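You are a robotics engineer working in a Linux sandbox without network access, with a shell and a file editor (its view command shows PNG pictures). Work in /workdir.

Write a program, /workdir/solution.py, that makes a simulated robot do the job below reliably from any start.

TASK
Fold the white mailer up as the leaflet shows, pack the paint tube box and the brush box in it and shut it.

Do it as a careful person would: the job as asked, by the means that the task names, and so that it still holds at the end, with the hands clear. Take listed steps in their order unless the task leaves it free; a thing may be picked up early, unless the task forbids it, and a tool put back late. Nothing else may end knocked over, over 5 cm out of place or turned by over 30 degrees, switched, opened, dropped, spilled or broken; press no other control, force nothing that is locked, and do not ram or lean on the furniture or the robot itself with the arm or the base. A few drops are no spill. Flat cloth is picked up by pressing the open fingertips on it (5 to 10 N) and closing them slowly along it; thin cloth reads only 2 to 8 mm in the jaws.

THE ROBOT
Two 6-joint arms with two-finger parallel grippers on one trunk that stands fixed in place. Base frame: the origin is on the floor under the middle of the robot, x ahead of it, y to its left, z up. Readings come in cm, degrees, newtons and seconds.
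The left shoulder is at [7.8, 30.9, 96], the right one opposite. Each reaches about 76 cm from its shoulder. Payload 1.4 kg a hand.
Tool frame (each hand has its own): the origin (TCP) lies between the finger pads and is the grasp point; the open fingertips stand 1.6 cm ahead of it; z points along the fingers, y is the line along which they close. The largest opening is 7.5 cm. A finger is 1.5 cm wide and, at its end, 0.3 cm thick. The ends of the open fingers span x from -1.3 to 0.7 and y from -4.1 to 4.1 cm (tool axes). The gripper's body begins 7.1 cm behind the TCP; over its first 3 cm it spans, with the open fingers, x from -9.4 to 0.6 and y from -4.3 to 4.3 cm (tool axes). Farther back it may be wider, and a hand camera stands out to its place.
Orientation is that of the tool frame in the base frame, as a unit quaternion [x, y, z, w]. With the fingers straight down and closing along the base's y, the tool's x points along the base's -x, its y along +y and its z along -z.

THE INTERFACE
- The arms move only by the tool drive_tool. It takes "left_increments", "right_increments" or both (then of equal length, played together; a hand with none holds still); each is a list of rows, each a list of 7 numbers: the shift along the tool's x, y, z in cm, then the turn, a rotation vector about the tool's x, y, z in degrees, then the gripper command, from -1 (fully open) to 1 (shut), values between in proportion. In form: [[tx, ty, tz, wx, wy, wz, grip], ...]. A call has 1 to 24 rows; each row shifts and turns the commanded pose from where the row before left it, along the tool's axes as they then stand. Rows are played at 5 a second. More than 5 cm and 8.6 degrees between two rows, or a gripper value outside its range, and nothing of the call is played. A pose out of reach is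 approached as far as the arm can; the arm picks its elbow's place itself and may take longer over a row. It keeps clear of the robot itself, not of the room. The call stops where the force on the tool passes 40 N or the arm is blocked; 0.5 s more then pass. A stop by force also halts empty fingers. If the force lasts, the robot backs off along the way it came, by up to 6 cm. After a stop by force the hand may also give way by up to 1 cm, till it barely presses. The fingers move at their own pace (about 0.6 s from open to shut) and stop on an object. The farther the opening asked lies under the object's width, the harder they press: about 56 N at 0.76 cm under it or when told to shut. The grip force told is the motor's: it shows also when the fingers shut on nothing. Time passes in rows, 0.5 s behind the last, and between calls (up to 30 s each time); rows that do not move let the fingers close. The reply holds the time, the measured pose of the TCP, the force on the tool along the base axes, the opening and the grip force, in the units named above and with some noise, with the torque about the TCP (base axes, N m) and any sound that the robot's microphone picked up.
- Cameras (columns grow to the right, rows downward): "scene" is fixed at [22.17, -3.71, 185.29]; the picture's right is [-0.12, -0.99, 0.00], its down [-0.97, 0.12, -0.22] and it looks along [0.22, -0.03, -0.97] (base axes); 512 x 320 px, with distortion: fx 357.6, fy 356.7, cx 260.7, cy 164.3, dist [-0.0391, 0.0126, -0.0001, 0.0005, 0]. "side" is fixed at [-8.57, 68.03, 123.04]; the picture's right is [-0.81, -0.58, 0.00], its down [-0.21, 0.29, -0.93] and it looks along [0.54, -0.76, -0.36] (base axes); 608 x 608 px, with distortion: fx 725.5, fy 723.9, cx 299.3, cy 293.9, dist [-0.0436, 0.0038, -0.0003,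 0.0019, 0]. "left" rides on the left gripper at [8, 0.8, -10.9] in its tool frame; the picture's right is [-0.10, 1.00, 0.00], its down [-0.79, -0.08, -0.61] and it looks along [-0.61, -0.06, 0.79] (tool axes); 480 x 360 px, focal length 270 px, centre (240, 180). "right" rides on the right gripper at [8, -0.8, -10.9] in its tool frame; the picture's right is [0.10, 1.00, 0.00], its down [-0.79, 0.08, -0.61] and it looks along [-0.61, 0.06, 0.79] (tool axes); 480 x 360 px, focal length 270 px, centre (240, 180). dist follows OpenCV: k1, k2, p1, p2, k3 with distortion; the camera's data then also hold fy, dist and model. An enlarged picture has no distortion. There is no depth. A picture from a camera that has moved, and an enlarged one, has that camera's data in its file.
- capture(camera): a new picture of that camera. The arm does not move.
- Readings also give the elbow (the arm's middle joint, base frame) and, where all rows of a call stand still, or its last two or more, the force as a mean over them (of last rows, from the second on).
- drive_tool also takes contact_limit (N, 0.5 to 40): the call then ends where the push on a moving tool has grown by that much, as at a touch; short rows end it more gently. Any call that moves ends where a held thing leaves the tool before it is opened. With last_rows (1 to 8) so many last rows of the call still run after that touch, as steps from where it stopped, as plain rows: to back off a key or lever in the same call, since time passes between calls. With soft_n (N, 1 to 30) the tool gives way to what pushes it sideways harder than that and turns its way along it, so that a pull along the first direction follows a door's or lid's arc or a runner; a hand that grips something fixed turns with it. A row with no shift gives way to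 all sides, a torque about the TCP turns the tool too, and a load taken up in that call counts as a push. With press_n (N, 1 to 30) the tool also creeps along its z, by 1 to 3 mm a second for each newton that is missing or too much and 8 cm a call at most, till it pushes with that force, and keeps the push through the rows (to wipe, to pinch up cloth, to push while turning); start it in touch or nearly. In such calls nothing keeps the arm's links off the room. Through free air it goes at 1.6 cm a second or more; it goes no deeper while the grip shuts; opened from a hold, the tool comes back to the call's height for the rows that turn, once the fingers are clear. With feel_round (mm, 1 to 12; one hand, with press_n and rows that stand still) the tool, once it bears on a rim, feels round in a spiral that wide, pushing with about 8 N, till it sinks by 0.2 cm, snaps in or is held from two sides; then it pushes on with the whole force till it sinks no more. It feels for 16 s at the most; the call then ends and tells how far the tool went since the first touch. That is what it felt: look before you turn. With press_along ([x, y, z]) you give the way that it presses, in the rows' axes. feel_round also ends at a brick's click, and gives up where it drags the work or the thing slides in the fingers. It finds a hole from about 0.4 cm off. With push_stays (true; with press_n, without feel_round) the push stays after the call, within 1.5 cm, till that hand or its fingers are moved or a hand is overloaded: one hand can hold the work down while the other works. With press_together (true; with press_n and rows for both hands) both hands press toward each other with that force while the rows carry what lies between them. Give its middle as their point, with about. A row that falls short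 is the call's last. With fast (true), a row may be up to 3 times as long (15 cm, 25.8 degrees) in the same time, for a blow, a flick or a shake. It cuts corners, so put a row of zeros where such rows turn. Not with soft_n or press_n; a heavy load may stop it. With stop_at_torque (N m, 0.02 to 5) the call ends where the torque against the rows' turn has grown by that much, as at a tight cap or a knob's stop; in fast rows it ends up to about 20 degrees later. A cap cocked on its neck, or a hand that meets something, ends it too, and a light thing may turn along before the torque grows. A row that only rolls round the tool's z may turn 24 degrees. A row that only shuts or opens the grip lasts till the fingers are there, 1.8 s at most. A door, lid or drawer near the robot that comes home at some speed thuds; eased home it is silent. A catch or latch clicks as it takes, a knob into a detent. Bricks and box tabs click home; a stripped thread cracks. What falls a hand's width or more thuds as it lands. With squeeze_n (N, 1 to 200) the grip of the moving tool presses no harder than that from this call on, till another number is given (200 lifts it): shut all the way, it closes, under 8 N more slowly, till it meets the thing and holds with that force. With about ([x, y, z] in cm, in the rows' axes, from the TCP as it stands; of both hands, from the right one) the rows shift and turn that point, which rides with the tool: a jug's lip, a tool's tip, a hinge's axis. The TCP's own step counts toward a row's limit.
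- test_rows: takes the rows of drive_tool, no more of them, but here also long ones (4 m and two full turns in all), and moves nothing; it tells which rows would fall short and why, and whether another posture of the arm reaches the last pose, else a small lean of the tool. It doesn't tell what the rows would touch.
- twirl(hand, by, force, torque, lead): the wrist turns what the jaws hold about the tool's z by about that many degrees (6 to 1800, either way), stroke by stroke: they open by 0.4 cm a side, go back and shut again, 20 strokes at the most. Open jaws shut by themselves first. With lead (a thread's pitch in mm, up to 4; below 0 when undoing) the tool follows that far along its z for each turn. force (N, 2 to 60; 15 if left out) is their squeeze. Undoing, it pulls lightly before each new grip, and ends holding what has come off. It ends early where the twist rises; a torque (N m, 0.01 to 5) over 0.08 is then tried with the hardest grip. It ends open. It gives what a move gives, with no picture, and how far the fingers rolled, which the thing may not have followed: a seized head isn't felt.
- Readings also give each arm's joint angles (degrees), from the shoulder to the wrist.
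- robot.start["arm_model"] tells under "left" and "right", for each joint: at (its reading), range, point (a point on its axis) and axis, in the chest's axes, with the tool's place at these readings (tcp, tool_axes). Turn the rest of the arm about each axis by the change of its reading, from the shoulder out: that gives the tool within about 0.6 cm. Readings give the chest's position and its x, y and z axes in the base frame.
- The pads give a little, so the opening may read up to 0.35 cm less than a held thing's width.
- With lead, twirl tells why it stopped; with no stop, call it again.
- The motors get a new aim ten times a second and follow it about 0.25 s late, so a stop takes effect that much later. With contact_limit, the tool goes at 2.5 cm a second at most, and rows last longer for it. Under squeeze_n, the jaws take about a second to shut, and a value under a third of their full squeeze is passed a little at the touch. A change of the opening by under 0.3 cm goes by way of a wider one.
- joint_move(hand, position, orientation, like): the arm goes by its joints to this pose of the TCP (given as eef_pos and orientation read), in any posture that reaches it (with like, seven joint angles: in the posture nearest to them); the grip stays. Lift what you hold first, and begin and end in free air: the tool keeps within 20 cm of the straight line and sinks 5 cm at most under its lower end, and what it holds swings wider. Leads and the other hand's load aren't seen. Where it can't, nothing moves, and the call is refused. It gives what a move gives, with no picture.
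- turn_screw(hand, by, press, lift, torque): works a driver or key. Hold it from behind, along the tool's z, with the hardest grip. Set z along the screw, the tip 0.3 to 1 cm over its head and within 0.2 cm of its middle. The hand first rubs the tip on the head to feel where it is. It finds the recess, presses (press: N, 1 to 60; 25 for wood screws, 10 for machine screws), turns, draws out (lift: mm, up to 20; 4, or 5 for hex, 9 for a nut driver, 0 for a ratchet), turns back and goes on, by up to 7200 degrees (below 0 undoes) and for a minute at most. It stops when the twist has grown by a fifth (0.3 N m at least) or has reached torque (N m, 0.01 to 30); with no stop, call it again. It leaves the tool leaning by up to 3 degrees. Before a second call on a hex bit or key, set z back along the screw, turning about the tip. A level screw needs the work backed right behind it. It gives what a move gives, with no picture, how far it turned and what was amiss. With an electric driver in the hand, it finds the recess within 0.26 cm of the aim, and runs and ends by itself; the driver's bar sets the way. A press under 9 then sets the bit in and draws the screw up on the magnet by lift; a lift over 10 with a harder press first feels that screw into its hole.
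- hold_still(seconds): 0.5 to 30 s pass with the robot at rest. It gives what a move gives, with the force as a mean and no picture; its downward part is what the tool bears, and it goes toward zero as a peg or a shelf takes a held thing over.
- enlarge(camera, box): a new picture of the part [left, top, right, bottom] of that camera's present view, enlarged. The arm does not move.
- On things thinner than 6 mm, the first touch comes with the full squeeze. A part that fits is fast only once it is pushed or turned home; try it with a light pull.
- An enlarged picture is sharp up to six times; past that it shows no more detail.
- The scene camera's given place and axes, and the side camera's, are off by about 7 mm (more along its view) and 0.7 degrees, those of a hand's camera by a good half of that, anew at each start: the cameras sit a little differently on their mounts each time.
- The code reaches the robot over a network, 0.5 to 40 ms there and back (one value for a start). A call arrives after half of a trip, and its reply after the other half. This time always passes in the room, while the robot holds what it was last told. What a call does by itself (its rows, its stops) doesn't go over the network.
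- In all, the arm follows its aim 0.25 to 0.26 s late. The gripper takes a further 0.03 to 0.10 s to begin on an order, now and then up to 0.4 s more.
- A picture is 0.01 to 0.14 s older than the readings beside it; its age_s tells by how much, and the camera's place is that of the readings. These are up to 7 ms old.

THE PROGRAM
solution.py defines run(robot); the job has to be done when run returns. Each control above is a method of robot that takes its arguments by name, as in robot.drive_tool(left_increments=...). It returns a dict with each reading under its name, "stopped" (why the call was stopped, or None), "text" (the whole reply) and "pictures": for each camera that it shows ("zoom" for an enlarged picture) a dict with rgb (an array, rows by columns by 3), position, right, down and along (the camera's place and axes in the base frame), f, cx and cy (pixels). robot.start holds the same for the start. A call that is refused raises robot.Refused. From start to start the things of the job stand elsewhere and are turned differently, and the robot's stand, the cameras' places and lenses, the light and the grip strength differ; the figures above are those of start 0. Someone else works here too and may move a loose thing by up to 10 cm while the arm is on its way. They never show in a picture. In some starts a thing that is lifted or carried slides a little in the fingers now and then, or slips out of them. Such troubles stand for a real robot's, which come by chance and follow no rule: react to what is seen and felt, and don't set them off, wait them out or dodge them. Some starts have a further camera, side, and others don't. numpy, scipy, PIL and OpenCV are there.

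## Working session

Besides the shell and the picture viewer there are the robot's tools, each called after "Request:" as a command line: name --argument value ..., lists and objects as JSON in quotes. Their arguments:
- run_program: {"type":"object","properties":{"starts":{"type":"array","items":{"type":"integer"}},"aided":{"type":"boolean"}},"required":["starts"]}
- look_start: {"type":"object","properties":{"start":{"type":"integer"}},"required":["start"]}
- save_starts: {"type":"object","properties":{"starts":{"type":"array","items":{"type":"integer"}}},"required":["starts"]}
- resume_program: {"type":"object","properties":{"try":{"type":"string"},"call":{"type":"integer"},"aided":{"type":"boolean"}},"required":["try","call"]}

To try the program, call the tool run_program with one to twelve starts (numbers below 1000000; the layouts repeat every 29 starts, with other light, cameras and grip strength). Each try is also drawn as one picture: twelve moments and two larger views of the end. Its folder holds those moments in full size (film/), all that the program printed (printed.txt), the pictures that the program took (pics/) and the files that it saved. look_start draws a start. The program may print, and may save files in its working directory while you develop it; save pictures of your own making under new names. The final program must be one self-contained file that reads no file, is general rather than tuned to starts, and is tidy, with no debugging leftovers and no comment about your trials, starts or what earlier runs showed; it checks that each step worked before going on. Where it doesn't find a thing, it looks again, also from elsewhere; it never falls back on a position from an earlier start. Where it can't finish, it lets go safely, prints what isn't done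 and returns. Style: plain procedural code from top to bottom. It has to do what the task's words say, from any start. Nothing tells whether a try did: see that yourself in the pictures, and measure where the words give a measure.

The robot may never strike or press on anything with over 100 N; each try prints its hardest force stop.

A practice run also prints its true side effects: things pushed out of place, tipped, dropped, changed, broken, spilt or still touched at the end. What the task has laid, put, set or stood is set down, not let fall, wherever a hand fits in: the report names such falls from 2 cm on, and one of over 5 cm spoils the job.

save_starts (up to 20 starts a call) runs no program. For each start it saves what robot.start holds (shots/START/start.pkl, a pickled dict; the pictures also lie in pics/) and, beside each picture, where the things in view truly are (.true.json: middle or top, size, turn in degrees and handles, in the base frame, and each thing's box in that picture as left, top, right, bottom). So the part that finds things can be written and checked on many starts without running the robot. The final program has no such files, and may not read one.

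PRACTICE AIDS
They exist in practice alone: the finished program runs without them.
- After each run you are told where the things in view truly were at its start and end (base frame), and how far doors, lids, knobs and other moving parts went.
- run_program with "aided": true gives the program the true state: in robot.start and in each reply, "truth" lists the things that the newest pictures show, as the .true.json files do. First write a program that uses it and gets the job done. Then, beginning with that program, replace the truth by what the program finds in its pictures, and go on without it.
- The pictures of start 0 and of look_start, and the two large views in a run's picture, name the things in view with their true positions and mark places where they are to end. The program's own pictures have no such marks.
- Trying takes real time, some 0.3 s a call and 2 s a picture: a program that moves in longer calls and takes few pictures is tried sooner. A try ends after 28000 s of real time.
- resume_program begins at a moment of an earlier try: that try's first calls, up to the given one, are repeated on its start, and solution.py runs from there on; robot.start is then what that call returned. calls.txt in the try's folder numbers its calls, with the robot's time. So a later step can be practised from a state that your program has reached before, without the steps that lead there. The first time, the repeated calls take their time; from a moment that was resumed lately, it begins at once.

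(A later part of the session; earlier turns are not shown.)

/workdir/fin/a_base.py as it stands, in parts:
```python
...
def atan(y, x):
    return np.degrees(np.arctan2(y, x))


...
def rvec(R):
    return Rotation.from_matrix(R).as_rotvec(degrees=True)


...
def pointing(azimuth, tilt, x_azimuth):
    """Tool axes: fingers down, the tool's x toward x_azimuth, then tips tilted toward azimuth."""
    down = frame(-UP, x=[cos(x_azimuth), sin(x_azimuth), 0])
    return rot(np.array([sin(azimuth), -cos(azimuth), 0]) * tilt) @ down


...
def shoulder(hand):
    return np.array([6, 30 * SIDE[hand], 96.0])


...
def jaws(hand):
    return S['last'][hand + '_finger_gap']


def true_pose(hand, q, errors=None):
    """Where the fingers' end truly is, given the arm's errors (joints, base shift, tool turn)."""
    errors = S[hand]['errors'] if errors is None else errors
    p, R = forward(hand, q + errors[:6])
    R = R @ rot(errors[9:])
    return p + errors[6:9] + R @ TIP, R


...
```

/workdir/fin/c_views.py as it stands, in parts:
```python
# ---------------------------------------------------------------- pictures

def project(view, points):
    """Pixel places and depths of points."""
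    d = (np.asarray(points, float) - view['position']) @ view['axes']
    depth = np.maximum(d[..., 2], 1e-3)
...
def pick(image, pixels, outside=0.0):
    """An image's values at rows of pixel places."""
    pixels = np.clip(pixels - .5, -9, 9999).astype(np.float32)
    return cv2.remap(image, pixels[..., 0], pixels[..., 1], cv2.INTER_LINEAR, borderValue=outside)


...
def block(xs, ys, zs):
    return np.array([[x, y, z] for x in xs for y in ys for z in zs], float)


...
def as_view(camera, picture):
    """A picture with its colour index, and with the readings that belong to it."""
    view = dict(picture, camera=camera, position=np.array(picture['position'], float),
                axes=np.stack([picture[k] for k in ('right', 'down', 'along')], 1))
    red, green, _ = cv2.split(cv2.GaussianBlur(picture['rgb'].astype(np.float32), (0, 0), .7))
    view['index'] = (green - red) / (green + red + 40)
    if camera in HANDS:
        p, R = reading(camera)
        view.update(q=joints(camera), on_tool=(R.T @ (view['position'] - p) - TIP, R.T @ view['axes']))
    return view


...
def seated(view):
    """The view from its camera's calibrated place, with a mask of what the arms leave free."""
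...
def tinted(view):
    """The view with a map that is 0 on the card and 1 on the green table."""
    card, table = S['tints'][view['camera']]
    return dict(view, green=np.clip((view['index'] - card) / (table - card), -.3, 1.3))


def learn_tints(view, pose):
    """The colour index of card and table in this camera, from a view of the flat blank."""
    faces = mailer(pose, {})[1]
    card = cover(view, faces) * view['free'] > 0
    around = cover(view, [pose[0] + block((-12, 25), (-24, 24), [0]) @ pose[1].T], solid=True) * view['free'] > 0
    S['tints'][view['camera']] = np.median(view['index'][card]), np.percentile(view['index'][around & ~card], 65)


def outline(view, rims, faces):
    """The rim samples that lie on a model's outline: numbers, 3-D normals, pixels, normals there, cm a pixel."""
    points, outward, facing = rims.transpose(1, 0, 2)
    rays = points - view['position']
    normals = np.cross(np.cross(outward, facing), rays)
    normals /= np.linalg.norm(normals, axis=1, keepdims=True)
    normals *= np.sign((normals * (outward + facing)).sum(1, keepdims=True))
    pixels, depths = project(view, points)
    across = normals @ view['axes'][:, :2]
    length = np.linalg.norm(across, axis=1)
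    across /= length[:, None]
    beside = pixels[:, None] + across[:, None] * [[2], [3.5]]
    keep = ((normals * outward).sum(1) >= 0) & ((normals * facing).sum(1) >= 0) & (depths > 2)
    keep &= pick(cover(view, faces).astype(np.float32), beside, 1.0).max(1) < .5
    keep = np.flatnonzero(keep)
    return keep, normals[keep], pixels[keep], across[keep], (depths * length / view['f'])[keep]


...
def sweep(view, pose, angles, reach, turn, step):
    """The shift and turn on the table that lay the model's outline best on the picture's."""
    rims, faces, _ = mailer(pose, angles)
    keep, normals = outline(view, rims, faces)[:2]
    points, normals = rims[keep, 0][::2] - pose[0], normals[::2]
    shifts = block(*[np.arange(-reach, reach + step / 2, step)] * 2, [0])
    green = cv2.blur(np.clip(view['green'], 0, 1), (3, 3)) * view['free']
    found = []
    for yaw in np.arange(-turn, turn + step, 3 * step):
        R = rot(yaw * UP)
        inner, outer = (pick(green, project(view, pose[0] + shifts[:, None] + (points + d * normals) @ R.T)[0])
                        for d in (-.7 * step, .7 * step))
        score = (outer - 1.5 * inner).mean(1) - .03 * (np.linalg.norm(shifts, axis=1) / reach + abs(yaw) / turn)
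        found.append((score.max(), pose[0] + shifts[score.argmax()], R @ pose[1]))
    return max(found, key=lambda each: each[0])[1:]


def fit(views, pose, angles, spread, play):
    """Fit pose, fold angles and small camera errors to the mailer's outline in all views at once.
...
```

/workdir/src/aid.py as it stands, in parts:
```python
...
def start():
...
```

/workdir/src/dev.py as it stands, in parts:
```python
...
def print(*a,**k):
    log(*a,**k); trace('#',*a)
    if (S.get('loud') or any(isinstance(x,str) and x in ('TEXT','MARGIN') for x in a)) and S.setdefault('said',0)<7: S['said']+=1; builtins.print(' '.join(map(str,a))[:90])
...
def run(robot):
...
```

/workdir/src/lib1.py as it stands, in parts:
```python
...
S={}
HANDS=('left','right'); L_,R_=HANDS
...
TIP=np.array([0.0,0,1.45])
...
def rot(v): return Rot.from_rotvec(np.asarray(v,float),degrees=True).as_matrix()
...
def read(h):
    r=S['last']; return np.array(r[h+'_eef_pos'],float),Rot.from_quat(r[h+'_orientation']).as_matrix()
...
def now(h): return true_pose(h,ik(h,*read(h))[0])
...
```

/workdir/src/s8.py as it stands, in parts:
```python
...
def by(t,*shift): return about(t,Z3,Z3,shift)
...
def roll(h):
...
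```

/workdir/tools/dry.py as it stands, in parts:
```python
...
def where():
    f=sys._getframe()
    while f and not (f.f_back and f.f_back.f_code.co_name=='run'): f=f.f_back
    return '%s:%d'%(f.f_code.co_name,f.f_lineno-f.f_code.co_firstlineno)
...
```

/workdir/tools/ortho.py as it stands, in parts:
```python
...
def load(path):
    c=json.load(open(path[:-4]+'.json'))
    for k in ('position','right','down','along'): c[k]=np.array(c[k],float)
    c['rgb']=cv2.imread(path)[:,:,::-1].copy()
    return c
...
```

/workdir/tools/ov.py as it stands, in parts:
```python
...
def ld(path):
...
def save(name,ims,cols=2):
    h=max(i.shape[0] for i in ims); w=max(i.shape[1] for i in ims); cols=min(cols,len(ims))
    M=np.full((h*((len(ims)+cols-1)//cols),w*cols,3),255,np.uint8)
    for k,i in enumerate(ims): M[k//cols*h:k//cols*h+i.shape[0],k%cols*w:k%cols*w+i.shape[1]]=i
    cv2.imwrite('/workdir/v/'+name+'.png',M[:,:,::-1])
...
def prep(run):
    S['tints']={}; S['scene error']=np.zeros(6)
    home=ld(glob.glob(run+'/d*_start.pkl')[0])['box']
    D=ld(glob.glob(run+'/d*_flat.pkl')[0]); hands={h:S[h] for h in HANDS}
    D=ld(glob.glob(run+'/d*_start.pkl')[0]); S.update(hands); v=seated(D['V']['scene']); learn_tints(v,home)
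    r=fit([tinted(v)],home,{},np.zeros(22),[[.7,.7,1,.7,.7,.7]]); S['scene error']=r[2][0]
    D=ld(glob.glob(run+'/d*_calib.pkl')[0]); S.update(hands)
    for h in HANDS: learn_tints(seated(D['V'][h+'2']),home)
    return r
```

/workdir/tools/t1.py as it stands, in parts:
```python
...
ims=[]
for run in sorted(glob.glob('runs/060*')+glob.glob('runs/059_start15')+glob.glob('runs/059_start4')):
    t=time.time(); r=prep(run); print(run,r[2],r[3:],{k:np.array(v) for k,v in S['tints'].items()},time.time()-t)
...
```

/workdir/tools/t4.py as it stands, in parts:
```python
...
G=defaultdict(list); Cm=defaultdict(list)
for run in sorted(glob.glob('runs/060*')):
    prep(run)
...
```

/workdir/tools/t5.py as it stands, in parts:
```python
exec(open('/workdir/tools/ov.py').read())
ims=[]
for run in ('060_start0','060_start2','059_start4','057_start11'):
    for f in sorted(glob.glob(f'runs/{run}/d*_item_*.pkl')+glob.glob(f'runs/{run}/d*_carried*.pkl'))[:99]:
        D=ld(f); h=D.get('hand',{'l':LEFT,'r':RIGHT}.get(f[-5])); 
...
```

```bash
cd /workdir; python3 - <<'E'
s=open('fin/c_views.py').read()
s=s.replace('''    red, green, _ = cv2.split(cv2.GaussianBlur(picture['rgb'].astype(np.float32), (0, 0), .7))
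    view['index'] = (green - red) / (green + red + 40)
''','''    red, green, blue = cv2.split(cv2.GaussianBlur(picture['rgb'].astype(np.float32), (0, 0), .7))
    view['index'] = np.where(red < 246, (green - red) / (green + red + 40), -1)
    view['red'] = red > 1.55 * np.maximum(green, blue) + 8
    view['blue'] = (blue > 1.25 * red + 8) & (blue > 1.05 * green + 4)
''')
s=s.replace('''    """The view with a map that is 0 on the card and 1 on the green table."""
    card, table = S['tints'][view['camera']]
    return dict(view, green=np.clip((view['index'] - card) / (table - card), -.3, 1.3))
''','''    """The view with a map that is 0 on the card and 1 on the green table, and the items masked."""
    green = 1 + (view['index'] - S['tints'][view['camera']]) / TABLE_TINT
    items = cv2.dilate((view['red'] | view['blue']).astype(np.uint8), np.ones((5, 5)))
    return dict(view, green=np.clip(green, -.3, 1.3), free=view['free'] * (1 - items))
''')
a=s.index('def learn_tints'); b=s.index('def outline')
s=s[:a]+'''def on_plane(view, height):
    """Where each pixel's ray meets a level plane (lens distortion left aside)."""
    rows, columns = np.indices(view['index'].shape) + .5
    rays = np.dstack([(columns - view['cx']) / view['f'], (rows - view['cy']) / view['f'], np.ones(rows.shape)])
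    rays = rays @ view['axes'].T
    return view['position'][:2] + rays[..., :2] * (height - view['position'][2]) / np.minimum(rays[..., 2:], -1e-3)


def in_work_area(places):
    return (np.abs(places - [52, 0]) < [32, 48]).all(-1)


def learn_tint(views):
    """The table's colour index in one camera: the upper of the levels seen in the work area."""
    values = np.concatenate([v['index'][in_work_area(on_plane(v, TABLE)) & (v['free'] > 0)] for v in views])
    S['tints'][views[0]['camera']] = np.median(values[values > np.percentile(values, 92) - TABLE_TINT / 2])


'''+s[b:]
s=s.replace("# ---------------------------------------------------------------- pictures\n","# ---------------------------------------------------------------- pictures\n\nTABLE_TINT = 0.09  # how far the table's colour index lies over the card's\n\n")
s=s.replace("score = (outer - 1.5 * inner).mean(1) - .03 * (np.linalg.norm(shifts, axis=1) / reach + abs(yaw) / turn)","score = (outer - 1.5 * inner).mean(1)")
s+='''def finger_ends(view, brightness):
    """The pixel places of the open fingers' ends, or None where they don't stand out."""
    found = []
    for q in project(view, FINGER_ENDS)[0].astype(int) - 30:
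        patch = cv2.resize(brightness[q[1]:q[1] + 70, q[0]:q[0] + 60], None, fx=5, fy=5, interpolation=cv2.INTER_CUBIC)
        level = (np.percentile(patch[-60:], 20) + np.percentile(patch[:100], 25)) / 2
        for _ in range(3):
            count, labels = cv2.connectedComponents((patch < level).astype(np.uint8))
            sizes = np.bincount(labels[-1], minlength=count) * (np.arange(count) > 0)
            rows, columns = np.nonzero(labels == sizes.argmax())
            top = rows.min()
            if top < 25 or not sizes.any():
                return None
            column, end = columns[rows < top + 8].mean(), rows < top + 40
            around = patch[top - 25:top + 10, max(0, int(column) - 25):int(column) + 25]
            level = (np.percentile(around, 35) + np.median(patch[rows[end], columns[end]])) / 2
        found.append(q + [(column + .5) / 5, top / 5])
    return np.array(found)


def learn_mount(views):
    """How far a hand's camera sits off its given place, from its views of the open fingers."""
    offset, axes = views[0]['on_tool']
    view = dict(views[0], position=offset + TIP, axes=axes)
    seen = finger_ends(view, np.max([v['rgb'][..., 1] for v in views], 0).astype(np.float32))
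    if seen is not None:
        shift = least_squares(lambda x: (project(view, FINGER_ENDS - x)[0] - seen).ravel(), ZERO).x
        S[view['camera']]['mount'] = shift if np.linalg.norm(shift) < 2 else ZERO


def learn_arms(views, pose):
    """Fit both arms' errors and the flat blank's pose to the hand cameras' views of it.

    Returns that pose and the share of the views that agree with it.
    """
    rough, sightings = pose, []
    for play in ([1, 1, 1, 4, 4, 4], [.5, .5, .5, 2, 2, 2]):
        sightings = []
        for view in map(seated, views):
            hand = view['camera']
            (by,), matched, bare = fit([tinted(view)], pose, {}, np.zeros(6 + len(HINGES)), [play])[2:]
            tip, R = true_pose(hand, view['q'])
            if matched > 20 + 3 * bare:
                sightings.append((hand, view['q'], (tip + by[:3] - pose[0]) @ pose[1], pose[1].T @ rot(by[3:]) @ R))

        def unpack(x):
            return (rough[0] + [*x[:2], 0], rot(x[2] * UP) @ rough[1]), dict(zip(HANDS, x[3:].reshape(2, 12)))

        def misses(x):
            (origin, axes), errors = unpack(x)
            rows = [x / ([1, 1, .7] + ([1.5] * 6 + [.6] * 3 + [.5] * 3) * 2)]
            for hand, q, tip, R in sightings:
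                p, Q = true_pose(hand, q, errors[hand])
                rows += [(p - origin - axes @ tip) / .1, rvec(Q @ R.T @ axes.T) / .25]
            return np.concatenate(rows)

        result = least_squares(misses, np.zeros(27), loss='soft_l1', f_scale=3)
        pose, errors = unpack(result.x)
        for hand in HANDS:
            S[hand]['errors'] = errors[hand]
    agree = np.abs(result.fun[27:].reshape(-1, 6)).max(1, initial=0) < 5
    return pose, min(sum(ok for ok, seen in zip(agree, sightings) if seen[0] == hand) for hand in HANDS)


def patch_of(view, colour, zone=True):
    """Points on the hull of the largest patch of a colour, except where it is cut off; and its pixels."""
    mask = cv2.morphologyEx((view[colour] & zone).astype(np.uint8), cv2.MORPH_CLOSE, np.ones((5, 5)))
    count, labels, stats, _ = cv2.connectedComponentsWithStats(mask * (view['free'] > 0))
    if count < 2 or stats[1:, 4].max() < 20:
        return np.zeros((0, 2)), mask > 0
    patch = labels == 1 + stats[1:, 4].argmax()
    hull = cv2.convexHull(np.argwhere(patch)[:, ::-1].astype(np.float32))[:, 0] + .5
    points = np.vstack([np.linspace(a, b, int(np.linalg.norm(b - a) / 2) + 1, endpoint=False)
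                        for a, b in zip(hull, np.roll(hull, 1, 0))])
    clear = cv2.erode(view['free'], np.ones((7, 7)), borderValue=0) * cv2.dilate(patch.astype(np.float32), np.ones((5, 5)))
    return points[pick(clear, points[None])[0] > .99], patch


def fit_block(view, points, size, centre, axes, spread):
    """Fit a block to points on its outline. Returns the mean miss in cm, its centre and its axes."""
    corners = block(*np.outer(size, [-.5, .5]))

    def moved(x):
        return centre + axes @ (x[:3] * spread[:3]), axes @ rot(x[3:] * spread[3:])

    def misses(x):
        middle, R = moved(x)
        q, depths = project(view, middle + corners @ R.T)
        q = q[cv2.convexHull(q.astype(np.float32), returnPoints=False)[:, 0]]
        normals = (np.roll(q, -1, 0) - q) @ [[0, -1], [1, 0]]
        normals /= np.linalg.norm(normals, axis=1, keepdims=True)
        outside = (points @ normals.T - (q * normals).sum(1)).max(1)
        return np.r_[outside * max(depths.mean(), 5) / view['f'] / .1, x]

    result = least_squares(misses, np.zeros(6), loss='soft_l1', max_nfev=40)
    return (.1 * np.abs(result.fun[:-6]).mean(), *moved(result.x))


def item_in(view, hand):
    """The place of a hand's item on the table, the azimuth of its length, and whether it stands on edge."""
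    length, width, thickness = ITEMS[hand]['size']
    places = on_plane(view, TABLE + 1.5)
    points, patch = patch_of(view, ITEMS[hand]['colour'], in_work_area(places))
    if len(points) < 12:
        return None
    middle = np.median(places[patch], 0)
    along = np.linalg.eigh(np.cov(places[patch].T))[1][:, 1]
    fits = [(*fit_block(view, points, size, np.array([*middle, TABLE + size[2] / 2]),
                        rot((atan(along[1], along[0]) + turn) * UP), np.array([5, 5, .05, .1, .1, 40])), standing)
            for standing, size in ((True, (length, thickness, width)), (False, (length, width, thickness)))
            for turn in (0, 25, -25)]
    miss, centre, R, standing = min(fits, key=lambda each: each[0] * (1 if each[3] else 1.3))
    bearing = atan(*(centre - shoulder(hand))[1::-1])
    azimuth = bearing + (atan(R[1, 0], R[0, 0]) - bearing + 90) % 180 - 90
    return (centre[:2], azimuth, standing) if miss < .25 else None


'''
s=s.replace("TABLE_TINT = 0.09  # how far the table's colour index lies over the card's\n","""TABLE_TINT = 0.09  # how far the table's colour index lies over the card's
FINGER_ENDS = np.array([[.6, -3.86, 1.3], [.6, 3.86, 1.3]])  # of the open fingers, in the tool frame
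ITEMS = {LEFT: {'name': 'brush box', 'colour': 'red', 'size': (12, 3, 1.2)},
         RIGHT: {'name': 'paint tube box', 'colour': 'blue', 'size': (8.5, 4, 1.2)}}
""")
s=s.replace("rough, sightings = pose, []","rough = pose")
s=s.replace("Returns that pose and the share of the views that agree with it.","Returns that pose, and how many views agree with it for the hand that has fewer.")
open('fin/c_views.py','w').write(s)
s=open('tools/ov.py').read()
s=s.replace("learn_tints(v,home)","learn_tint([v])").replace("learn_tints(seated(D['V'][h+'2']),home)","learn_tint([seated(D['V'][h+k]) for k in '012'])")
open('tools/ov.py','w').write(s)
E
cat > tools/t6.py <<'E'
exec(open('/workdir/tools/ov.py').read())
import json
for i in range(20):
    s=pickle.load(open(f'shots/{i}/start.pkl','rb')); S['last']=s; S['tints']={}; S['scene error']=np.zeros(6)
    for h in HANDS: S[h]=dict(errors=np.zeros(12),mount=ZERO)
    T={t['name']:t for t in (lambda j:j if isinstance(j,list) else j['things'])(json.load(open(glob.glob(f'shots/{i}/pics/*scene.true.json')[0])))}
    t0=time.time(); v=seated(as_view('scene',s['pictures']['scene'])); learn_tint([v]); g=tinted(v)
    pose=sweep(g,(np.array([42,0,74.]),np.eye(3)),{},26,60,1); 
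    pose,_,_,ma,ba=fit([g],pose,{},[1,1,0,0,0,3]+[0]*16,[[0,0,1,0,0,0]])
    t=T['white mailer']; out='%d tint %.3f e %s %.1f ma %.0f ba %.0f t %.1f'%(i,S['tints']['scene'],pose[0][:2]-t['centre'][:2],rvec(pose[1])[2]-t['yaw']-90,ma,ba,time.time()-t0)
    for h in HANDS:
        r=item_in(v,h); t=T.get(ITEMS[h]['name'])
        out+=' | '+('none' if r is None else 'no truth' if t is None else '%s %.0f %s'%(r[0]-t['centre'][:2],(r[1]-t['yaw']+90)%180-90,r[2]))
    print(out)
E
export OMP_NUM_THREADS=1; python3 tools/t6.py
```

```text
0 tint 0.060 e [0.66 1.12] 0.7 ma 91 ba 0 t 6.1 | [1.01 1.5 ] -1 True | [1.12 0.86] -3 True
1 tint 0.049 e [0.2  0.56] -0.4 ma 116 ba 0 t 5.9 | [0.7  0.28] 2 True | none
2 tint 0.028 e [-0.32 -0.87] 0.1 ma 107 ba 0 t 6.0 | [-0.15 -0.68] -1 True | none
3 tint 0.072 e [-0.19 -0.98] 0.3 ma 115 ba 0 t 6.3 | [-0.88 -0.92] 3 True | [ 0.27 -0.94] -5 True
4 tint 0.048 e [-1.17 -0.  ] -0.5 ma 105 ba 0 t 6.0 | [-1.27  0.05] -3 True | [-0.99  0.38] -0 True
5 tint 0.062 e [-1.03 -1.02] 0.1 ma 118 ba 0 t 6.3 | [-0.2  -0.99] 3 True | [-0.15 -1.49] -3 True
6 tint 0.049 e [-1.16  0.63] -0.1 ma 107 ba 0 t 6.0 | [-0.29  0.33] -1 True | [-0.4  -0.01] -6 True
7 tint 0.060 e [ 1.07 -0.67] -0.5 ma 102 ba 0 t 5.2 | none | none
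8 tint 0.051 e [ 0.27 -0.88] -0.1 ma 104 ba 0 t 5.3 | [ 0.42 -0.91] -1 True | [ 0.59 -0.7 ] -2 True
9 tint 0.052 e [ 0.38 -0.59] 0.5 ma 117 ba 0 t 6.4 | [ 0.67 -0.32] 1 True | [ 0.91 -0.11] -2 True
10 tint 0.054 e [-1.04  0.72] 0.0 ma 102 ba 0 t 5.2 | none | [0.06 0.85] -5 True
11 tint 0.050 e [0.21 0.45] 0.5 ma 116 ba 0 t 5.5 | [0.98 0.74] 2 True | [0.99 0.08] 1 True
12 tint 0.050 e [-0.11 -0.26] -0.6 ma 116 ba 0 t 5.8 | [ 0.53 -0.76] 2 True | [-0.17 -0.48] 2 True
13 tint 0.067 e [-0.63 -0.13] 0.1 ma 108 ba 0 t 5.8 | none | [-0.23 -0.21] -4 True
14 tint 0.052 e [-1.82 -0.59] 0.4 ma 118 ba 0 t 5.7 | [-1.42  0.23] 1 True | [-1.14 -0.18] 3 True
15 tint 0.056 e [0.3  0.51] 0.1 ma 96 ba 0 t 5.4 | none | none
16 tint 0.048 e [ 0.3  -0.86] -0.5 ma 118 ba 0 t 5.9 | [ 0.47 -1.32] 1 True | [ 0.35 -0.58] -4 True
17 tint 0.049 e [-1.16 -0.03] -0.2 ma 111 ba 0 t 5.9 | [-1.48  0.34] -1 True | [-0.85  0.39] 0 True
18 tint 0.050 e [-0.29 -0.18] -0.4 ma 102 ba 0 t 5.5 | [-0.17 -0.41] 3 True | [0.02 0.08] -7 True
19 tint 0.062 e [-0.09  1.58] -1.4 ma 90 ba 0 t 6.0 | none | none
```

```bash
cd /workdir; cat > tools/t7.py <<'E'
exec(open('/workdir/tools/ov.py').read())
import json
ims=[]
for i,h in ((1,RIGHT),(2,RIGHT),(7,LEFT),(7,RIGHT),(10,LEFT),(13,LEFT),(15,LEFT),(15,RIGHT),(19,LEFT),(19,RIGHT),(0,LEFT),(0,RIGHT)):
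    s=pickle.load(open(f'shots/{i}/start.pkl','rb')); S['last']=s; S['tints']={}; S['scene error']=np.zeros(6)
    for k in HANDS: S[k]=dict(errors=np.zeros(12),mount=ZERO)
    T={t['name']:t for t in (lambda j:j if isinstance(j,list) else j['things'])(json.load(open(glob.glob(f'shots/{i}/pics/*scene.true.json')[0])))}
    v=seated(as_view('scene',s['pictures']['scene'])); q=project(v,T[ITEMS[h]['name']]['centre'])[0].astype(int)
    sl=np.s_[max(0,q[1]-30):q[1]+30,q[0]-30:q[0]+30]; im=v['rgb'].copy(); m=im.copy(); m[v[ITEMS[h]['colour']]]=255; m[v['free']<.5]//=3
    print(i,h,np.median(im[q[1]-1:q[1]+2,q[0]-1:q[0]+2].reshape(-1,3),0),v[ITEMS[h]['colour']][sl].sum())
    ims+=[cv2.resize(x[sl],None,fx=3,fy=3,interpolation=cv2.INTER_NEAREST) for x in (im,m)]
save('a',ims,8)
E
python3 tools/t7.py
```

```text
1 right [55. 73. 98.] 220
2 right [ 92.  93. 119.] 114
7 left [134.  57.  42.] 108
7 right [94. 99. 98.] 100
10 left [116.  49.  42.] 166
13 left [141.  57.  50.] 175
15 left [72. 45. 34.] 174
15 right [ 67.  86. 121.] 128
19 left [121. 103.  85.] 58
19 right [ 93. 115. 142.] 44
0 left [103.  99.  80.] 204
0 right [ 79. 101. 134.] 162
```

View /workdir/v/a.png

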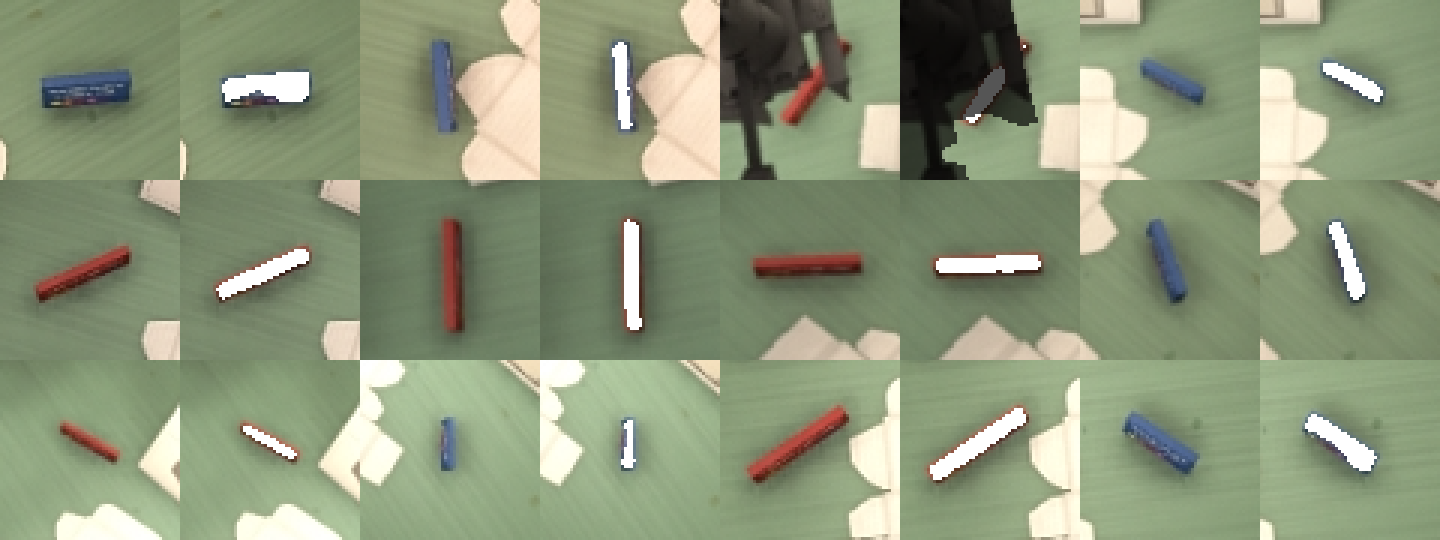

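```bash
cd /workdir; python3 - <<'E'
s=open('fin/c_views.py').read()
s=s.replace("    patch = labels == 1 + stats[1:, 4].argmax()\n","    patch = cv2.dilate((labels == 1 + stats[1:, 4].argmax()).astype(np.uint8), np.ones((3, 3))) > 0\n")
s=s.replace("return (centre[:2], azimuth, standing) if miss < .25 else None","return (centre[:2], azimuth, standing) if miss < .2 + .7 * project(view, centre)[1] / view['f'] else None")
open('fin/c_views.py','w').write(s)
E
cat > tools/t8.py <<'E'
exec(open('/workdir/tools/ov.py').read())
from multiprocessing import Pool
def one(run):
    prep(run); out=[]
    for f in sorted(glob.glob(run+'/d*_item_*.pkl')):
        D=ld(f); h=D['hand']; t=[t for t in D['truth'] if t['name']==ITEMS[h]['name']]
        if not t: continue
        t=t[0]; r=item_in(seated(D['V'][h if 'lost' not in f else 'scene']),h)
        out.append(('near',f,None if r is None else [*(rot([0,0,-r[1]])[:2,:2]@(r[0]-t['centre'][:2])),(r[1]-t['yaw']+90)%180-90,r[2]!=(t['tilt']>45)]))
    for f in sorted(glob.glob(run+'/d*_carried*.pkl')):
        D=ld(f); h={'l':LEFT,'r':RIGHT}[f[-5]]; t=[t for t in D['truth'] if t['name']==ITEMS[h]['name']][0]; v=seated(D['V'][h]); tip,R=now(h)
        L,W,T=ITEMS[h]['size']; st=jaws(h)<2; size=(L,T,W) if st else (L,W,T); ax=R@pointing(0,24,180).T
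        c=tip+ax[:,2]*(size[2]/2-(W-2.2 if st else .55)); pts,_=patch_of(v,ITEMS[h]['colour'])
        m,c2,ax2=fit_block(v,pts,size,c,ax,np.array([1,.15,.4,2,8,2.]))
        out.append(('held',f,[*(D['tbox'][1].T@(c2-t['centre'])),m,rvec(ax.T@ax2)[1]]))
    # calibration without truth
    D=ld(glob.glob(run+'/d*_start.pkl')[0]); home=D['box']; old={h:dict(ld(glob.glob(run+'/d*_flat.pkl')[0])['hands'][h]) for h in HANDS}
    D=ld(glob.glob(run+'/d*_start.pkl')[0]); S['scene error']=np.zeros(6); v=tinted(seated(D['V']['scene']))
    rough=fit([v],sweep(v,home,{},3,3,.5),{},[1,1,0,0,0,3]+[0]*16,[[0,0,1,0,0,0]])[0]
    D=ld(glob.glob(run+'/d*_calib.pkl')[0]); V=list(D['V'].values()); t0=time.time()
    for h in HANDS: learn_mount([v for v in V if v['camera']==h])
    pose,n=learn_arms(V,rough); e=[]
    for f in sorted(glob.glob(run+'/d*.pkl'))[6::3]:
        H=pickle.load(open(f,'rb'))['hands']
        for h in HANDS: e.append((true_pose(h,H[h]['q'])[0]-pose[0])@pose[1]-(true_pose(h,H[h]['q'],old[h]['cal'])[0]-home[0])@home[1])
    print(run[5:],n,'rough',rough[0][:2]-home[0][:2],'pose',pose[0][:2]-home[0][:2],'%.1f'%rvec(pose[1]@home[1].T)[2],'vs old max',np.abs(e).max(0),'mount',max(np.abs(S[h]['mount']-old[h]['mount']).max() for h in HANDS).round(2),'t %.0f'%(time.time()-t0),{k:round(float(v),3) for k,v in S['tints'].items()})
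    return out
R=sum(Pool(2).map(one,sorted(glob.glob('runs/060*')+glob.glob('runs/059_start15')+glob.glob('runs/059_start4')+glob.glob('runs/057_start11')+glob.glob('runs/052_start[15]*'))),[])
for k in ('near','held'):
    e=np.array([r[2] for r in R if r[0]==k and r[2] is not None]); print(k,len(e),e.mean(0),np.abs(e).max(0))
for r in R:
    if r[2] is None or max(np.abs(r[2][:2]))>.5 or r[0]=='near' and r[2][3]: print(r[1],np.array(r[2]))
E
export OMP_NUM_THREADS=1; python3 tools/t8.py;  python3 tools/t6.py | cut -d'|' -f2- | paste - - 
```

```text
052_start5 3 rough [-0.94 -1.11] pose [ 0.04 -0.19] -0.5 vs old max [0.33 0.08 0.36] mount 0.0 t 3 {'scene': 0.063, 'left': 0.034, 'right': 0.041}
057_start11 2 rough [0.26 0.43] pose [-0.38  0.36] 0.8 vs old max [0.18 0.31 0.19] mount 0.0 t 3 {'scene': 0.05, 'left': 0.055, 'right': 0.062}
060_start0 2 rough [0.65 1.09] pose [-0.6   0.53] 0.9 vs old max [0.17 0.19 0.13] mount 0.0 t 3 {'scene': 0.06, 'left': 0.039, 'right': 0.063}
060_start11 2 rough [0.26 0.43] pose [-0.38  0.36] 0.8 vs old max [0.14 0.17 0.18] mount 0.0 t 3 {'scene': 0.05, 'left': 0.055, 'right': 0.062}
060_start7 2 rough [ 1.2  -0.59] pose [-0.35 -0.13] -1.1 vs old max [0.27 0.26 0.34] mount 0.0 t 4 {'scene': 0.058, 'left': 0.059, 'right': 0.061}
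060_start9 2 rough [ 0.45 -0.5 ] pose [0.36 0.23] 0.5 vs old max [0.2  0.09 0.18] mount 0.0 t 4 {'scene': 0.049, 'left': 0.048, 'right': 0.041}
052_start11 2 rough [0.26 0.44] pose [-0.42  0.37] 0.8 vs old max [0.12 0.31 0.2 ] mount 0.0 t 3 {'scene': 0.05, 'left': 0.055, 'right': 0.062}
052_start13 2 rough [-0.56 -0.11] pose [-0.9  0.2] 0.3 vs old max [0.22 0.17 0.13] mount 0.0 t 4 {'scene': 0.067, 'left': 0.058, 'right': 0.057}
059_start15 2 rough [0.41 0.67] pose [0.03 0.32] -0.3 vs old max [0.3  0.26 0.27] mount 0.0 t 4 {'scene': 0.053, 'left': 0.063, 'right': 0.055}
059_start4 1 rough [-1.21  0.06] pose [-0.09  0.  ] -0.1 vs old max [0.74 0.62 0.4 ] mount 0.0 t 2 {'scene': 0.048, 'left': 0.02, 'right': 0.06}
060_start2 1 rough [-0.3  -0.77] pose [-1.05  0.12] -0.7 vs old max [0.22 0.28 0.36] mount 0.0 t 4 {'scene': 0.029, 'left': 0.043, 'right': 0.065}
060_start3 2 rough [-0.05 -1.  ] pose [ 0.36 -0.39] 0.8 vs old max [0.6  0.33 0.17] mount 0.0 t 4 {'scene': 0.073, 'left': 0.041, 'right': 0.054}
near 74 [-0.33 -0.07 -0.02  0.01] [11.22  0.66  1.21  1.  ]
held 22 [-0.04  0.03  0.08  0.02 -0.39] [0.41 0.9  0.4  0.04 7.25]
runs/052_start11/d013_item_park.pkl [-0.66  0.09 -0.06  0.  ]
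runs/052_start11/d014_item_park.pkl [-0.56 -0.54  0.12  0.  ]
runs/052_start11/d022_item_parked.pkl [-0.55 -0.07 -0.17  0.  ]
runs/052_start11/d023_item_parked.pkl [-0.73 -0.46 -0.54  0.  ]
runs/052_start11/d204_item_pack.pkl [-1.4  -0.65 -0.62  0.  ]
runs/052_start11/d211_carriedl.pkl [-0.15 -0.51  0.3   0.01 -0.04]
runs/052_start5/d013_item_park.pkl [-1.21  0.17  0.23  0.  ]
runs/052_start5/d022_item_parked.pkl [-0.89  0.36 -0.04  0.  ]
runs/052_start5/d023_item_parked.pkl [-0.51 -0.14  0.23  0.  ]
runs/052_start5/d204_item_pack.pkl [-1.41  0.54 -0.19  0.  ]
runs/052_start5/d205_item_pack.pkl [-0.62 -0.36 -0.32  0.  ]
runs/052_start5/d220_carriedr.pkl [ 0.03  0.9  -0.4   0.03 -5.68]
runs/057_start11/d014_item_near.pkl [-0.56  0.17 -0.05  0.  ]
runs/057_start11/d024_item_near.pkl [-0.78 -0.62  0.02  0.  ]
runs/057_start11/d032_item_parked.pkl [-0.79 -0.41 -0.33  0.  ]
runs/057_start11/d214_item_near.pkl [-0.55  0.25 -0.15  0.  ]
runs/057_start11/d226_item_near.pkl [11.22 -0.36 -0.36  1.  ]
runs/057_start11/d239_item_near.pkl [-1.41 -0.58 -0.28  0.  ]
runs/059_start15/d032_item_parked.pkl [-1.23 -0.24 -0.35  0.  ]
runs/059_start15/d247_item_near.pkl [-0.61  0.21  0.29  0.  ]
runs/059_start15/d260_item_near.pkl [-0.95 -0.31  0.06  0.  ]
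runs/059_start4/d014_item_near.pkl [-0.52  0.06  0.33  0.  ]
runs/059_start4/d216_item_near.pkl [-0.98  0.39  0.81  0.  ]
runs/060_start0/d208_item_near.pkl [-1.05  0.21  0.39  0.  ]
runs/060_start0/d221_item_near.pkl [-0.57 -0.32 -0.2   0.  ]
runs/060_start11/d014_item_near.pkl [-0.7   0.18 -0.02  0.  ]
runs/060_start11/d024_item_near.pkl [-0.59 -0.59 -0.1   0.  ]
runs/060_start11/d032_item_parked.pkl [-0.82 -0.36 -0.41  0.  ]
runs/060_start11/d242_item_near.pkl [-1.48 -0.63 -0.57  0.  ]
runs/060_start2/d014_item_near.pkl [-1.38 -0.34 -0.33  0.  ]
runs/060_start2/d022_item_parked.pkl [-0.99  0.29 -0.86  0.  ]
runs/060_start2/d024_item_near.pkl [ 2.74  0.27 -0.19  0.  ]
runs/060_start3/d014_item_near.pkl [-0.65 -0.22  0.22  0.  ]
runs/060_start3/d022_item_parked.pkl [-0.81  0.   -0.09  0.  ]
runs/060_start3/d213_item_near.pkl [-0.87  0.24  0.24  0.  ]
runs/060_start3/d226_item_near.pkl [-1.09 -0.5  -0.19  0.  ]
runs/060_start3/d235_item_near.pkl [-0.92 -0.4   0.13  0.  ]
runs/060_start7/d014_item_near.pkl [-0.52 -0.03  0.73  0.  ]
runs/060_start7/d022_item_parked.pkl [-0.35  0.52  0.4   0.  ]
runs/060_start7/d222_item_near.pkl [-1.13  0.66  0.33  0.  ]
runs/060_start7/d241_carriedr.pkl [ 0.11  0.55 -0.23  0.02 -1.86]
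runs/060_start9/d014_item_near.pkl [-1.22 -0.01 -0.16  0.  ]
runs/060_start9/d022_item_parked.pkl [-1.16  0.27  0.14  0.  ]
runs/060_start9/d227_item_near.pkl [-1.11  0.35  0.26  0.  ]
 [1.03 1.34] -0 True | [1.31 1.01] -0 True	 [0.64 0.33] 0 True | [0.58 0.38] -3 True
 [-0.13 -0.6 ] 0 True | [-0.36 -1.07] -0 True	 [-0.03 -1.03] -1 True | [ 0.09 -0.91] 0 True
 [-0.98 -0.06] 0 True | [-1.34  0.07] -2 True	 [-0.36 -0.93] 1 True | [-0.22 -1.48] 1 True
 [-0.46  0.41] -1 True | [-0.51 -0.  ] -0 True	 none | [ 1.07 -0.59] -2 True
 [ 0.53 -1.04] -0 True | [ 0.26 -0.91] 1 True	 [ 0.5  -0.18] 0 True | [ 0.75 -0.33] 1 True
 [-0.59  1.05] -0 True | [-0.2   0.76] 1 True	 [1.03 0.68] 1 True | [1.3  0.15] 1 True
 [ 0.35 -0.56] -0 True | [ 0.04 -0.49] -1 True	 [-0.4  -0.16] -1 True | [-0.45 -0.18] -1 True
 [-1.54  0.07] -0 True | [-1.43 -0.19] -0 True	 [0.49 0.76] -1 True | [0.58 0.96] -0 True
 [ 0.15 -1.37] -1 True | [ 0.05 -0.7 ] 0 True	 [-1.25  0.14] -1 True | [-1.07  0.27] -1 True
 [-0.34 -0.34] -1 True | [-0.38  0.01] -2 True	 [1.31 2.27] -0 False | [0.14 1.21] -0 True
```

```bash
cd /workdir; ls; ls fin src tools; wc -l fin/* src/*
```

```text
__pycache__
b.sh
c.sh
fin
l.sh
mk.py
p.sh
pics
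runs
shots
solution.py
src
start0
tools
v
fin:
a_base.py
b_model.py
c_views.py

src:
aid.py
dev.py
e1.py
e2.py
e3.py
e4.py
e5.py
kin.py
lib0.py
lib1.py
s1.py
s2.py
s3.py
s4.py
s5.py
s6.py
s7.py
s8.py
s8_060.py
vis0.py
x1.py
x2.py

tools:
an1.py
an2.py
c1.py
c2.py
c3.py
c4.py
c5.py
c6.py
c7.py
dev.py
dry.py
dv.py
f1.py
g1.py
geo.py
leaf.json
lf.py
meas.py
mont.py
ortho.py
ov.py
pri.py
t1.py
t2.py
t3.py
t4.py
t5.py
t6.py
t7.py
t8.py
top.py
   144 fin/a_base.py
    86 fin/b_model.py
   340 fin/c_views.py
    47 src/aid.py
    22 src/dev.py
    27 src/e1.py
    23 src/e2.py
    17 src/e3.py
    28 src/e4.py
    18 src/e5.py
    23 src/kin.py
   105 src/lib0.py
   173 src/lib1.py
    73 src/s1.py
   155 src/s2.py
   199 src/s3.py
   246 src/s4.py
   281 src/s5.py
   307 src/s6.py
   317 src/s7.py
   312 src/s8.py
   312 src/s8_060.py
   124 src/vis0.py
     3 src/x1.py
    11 src/x2.py
  3393 total
```

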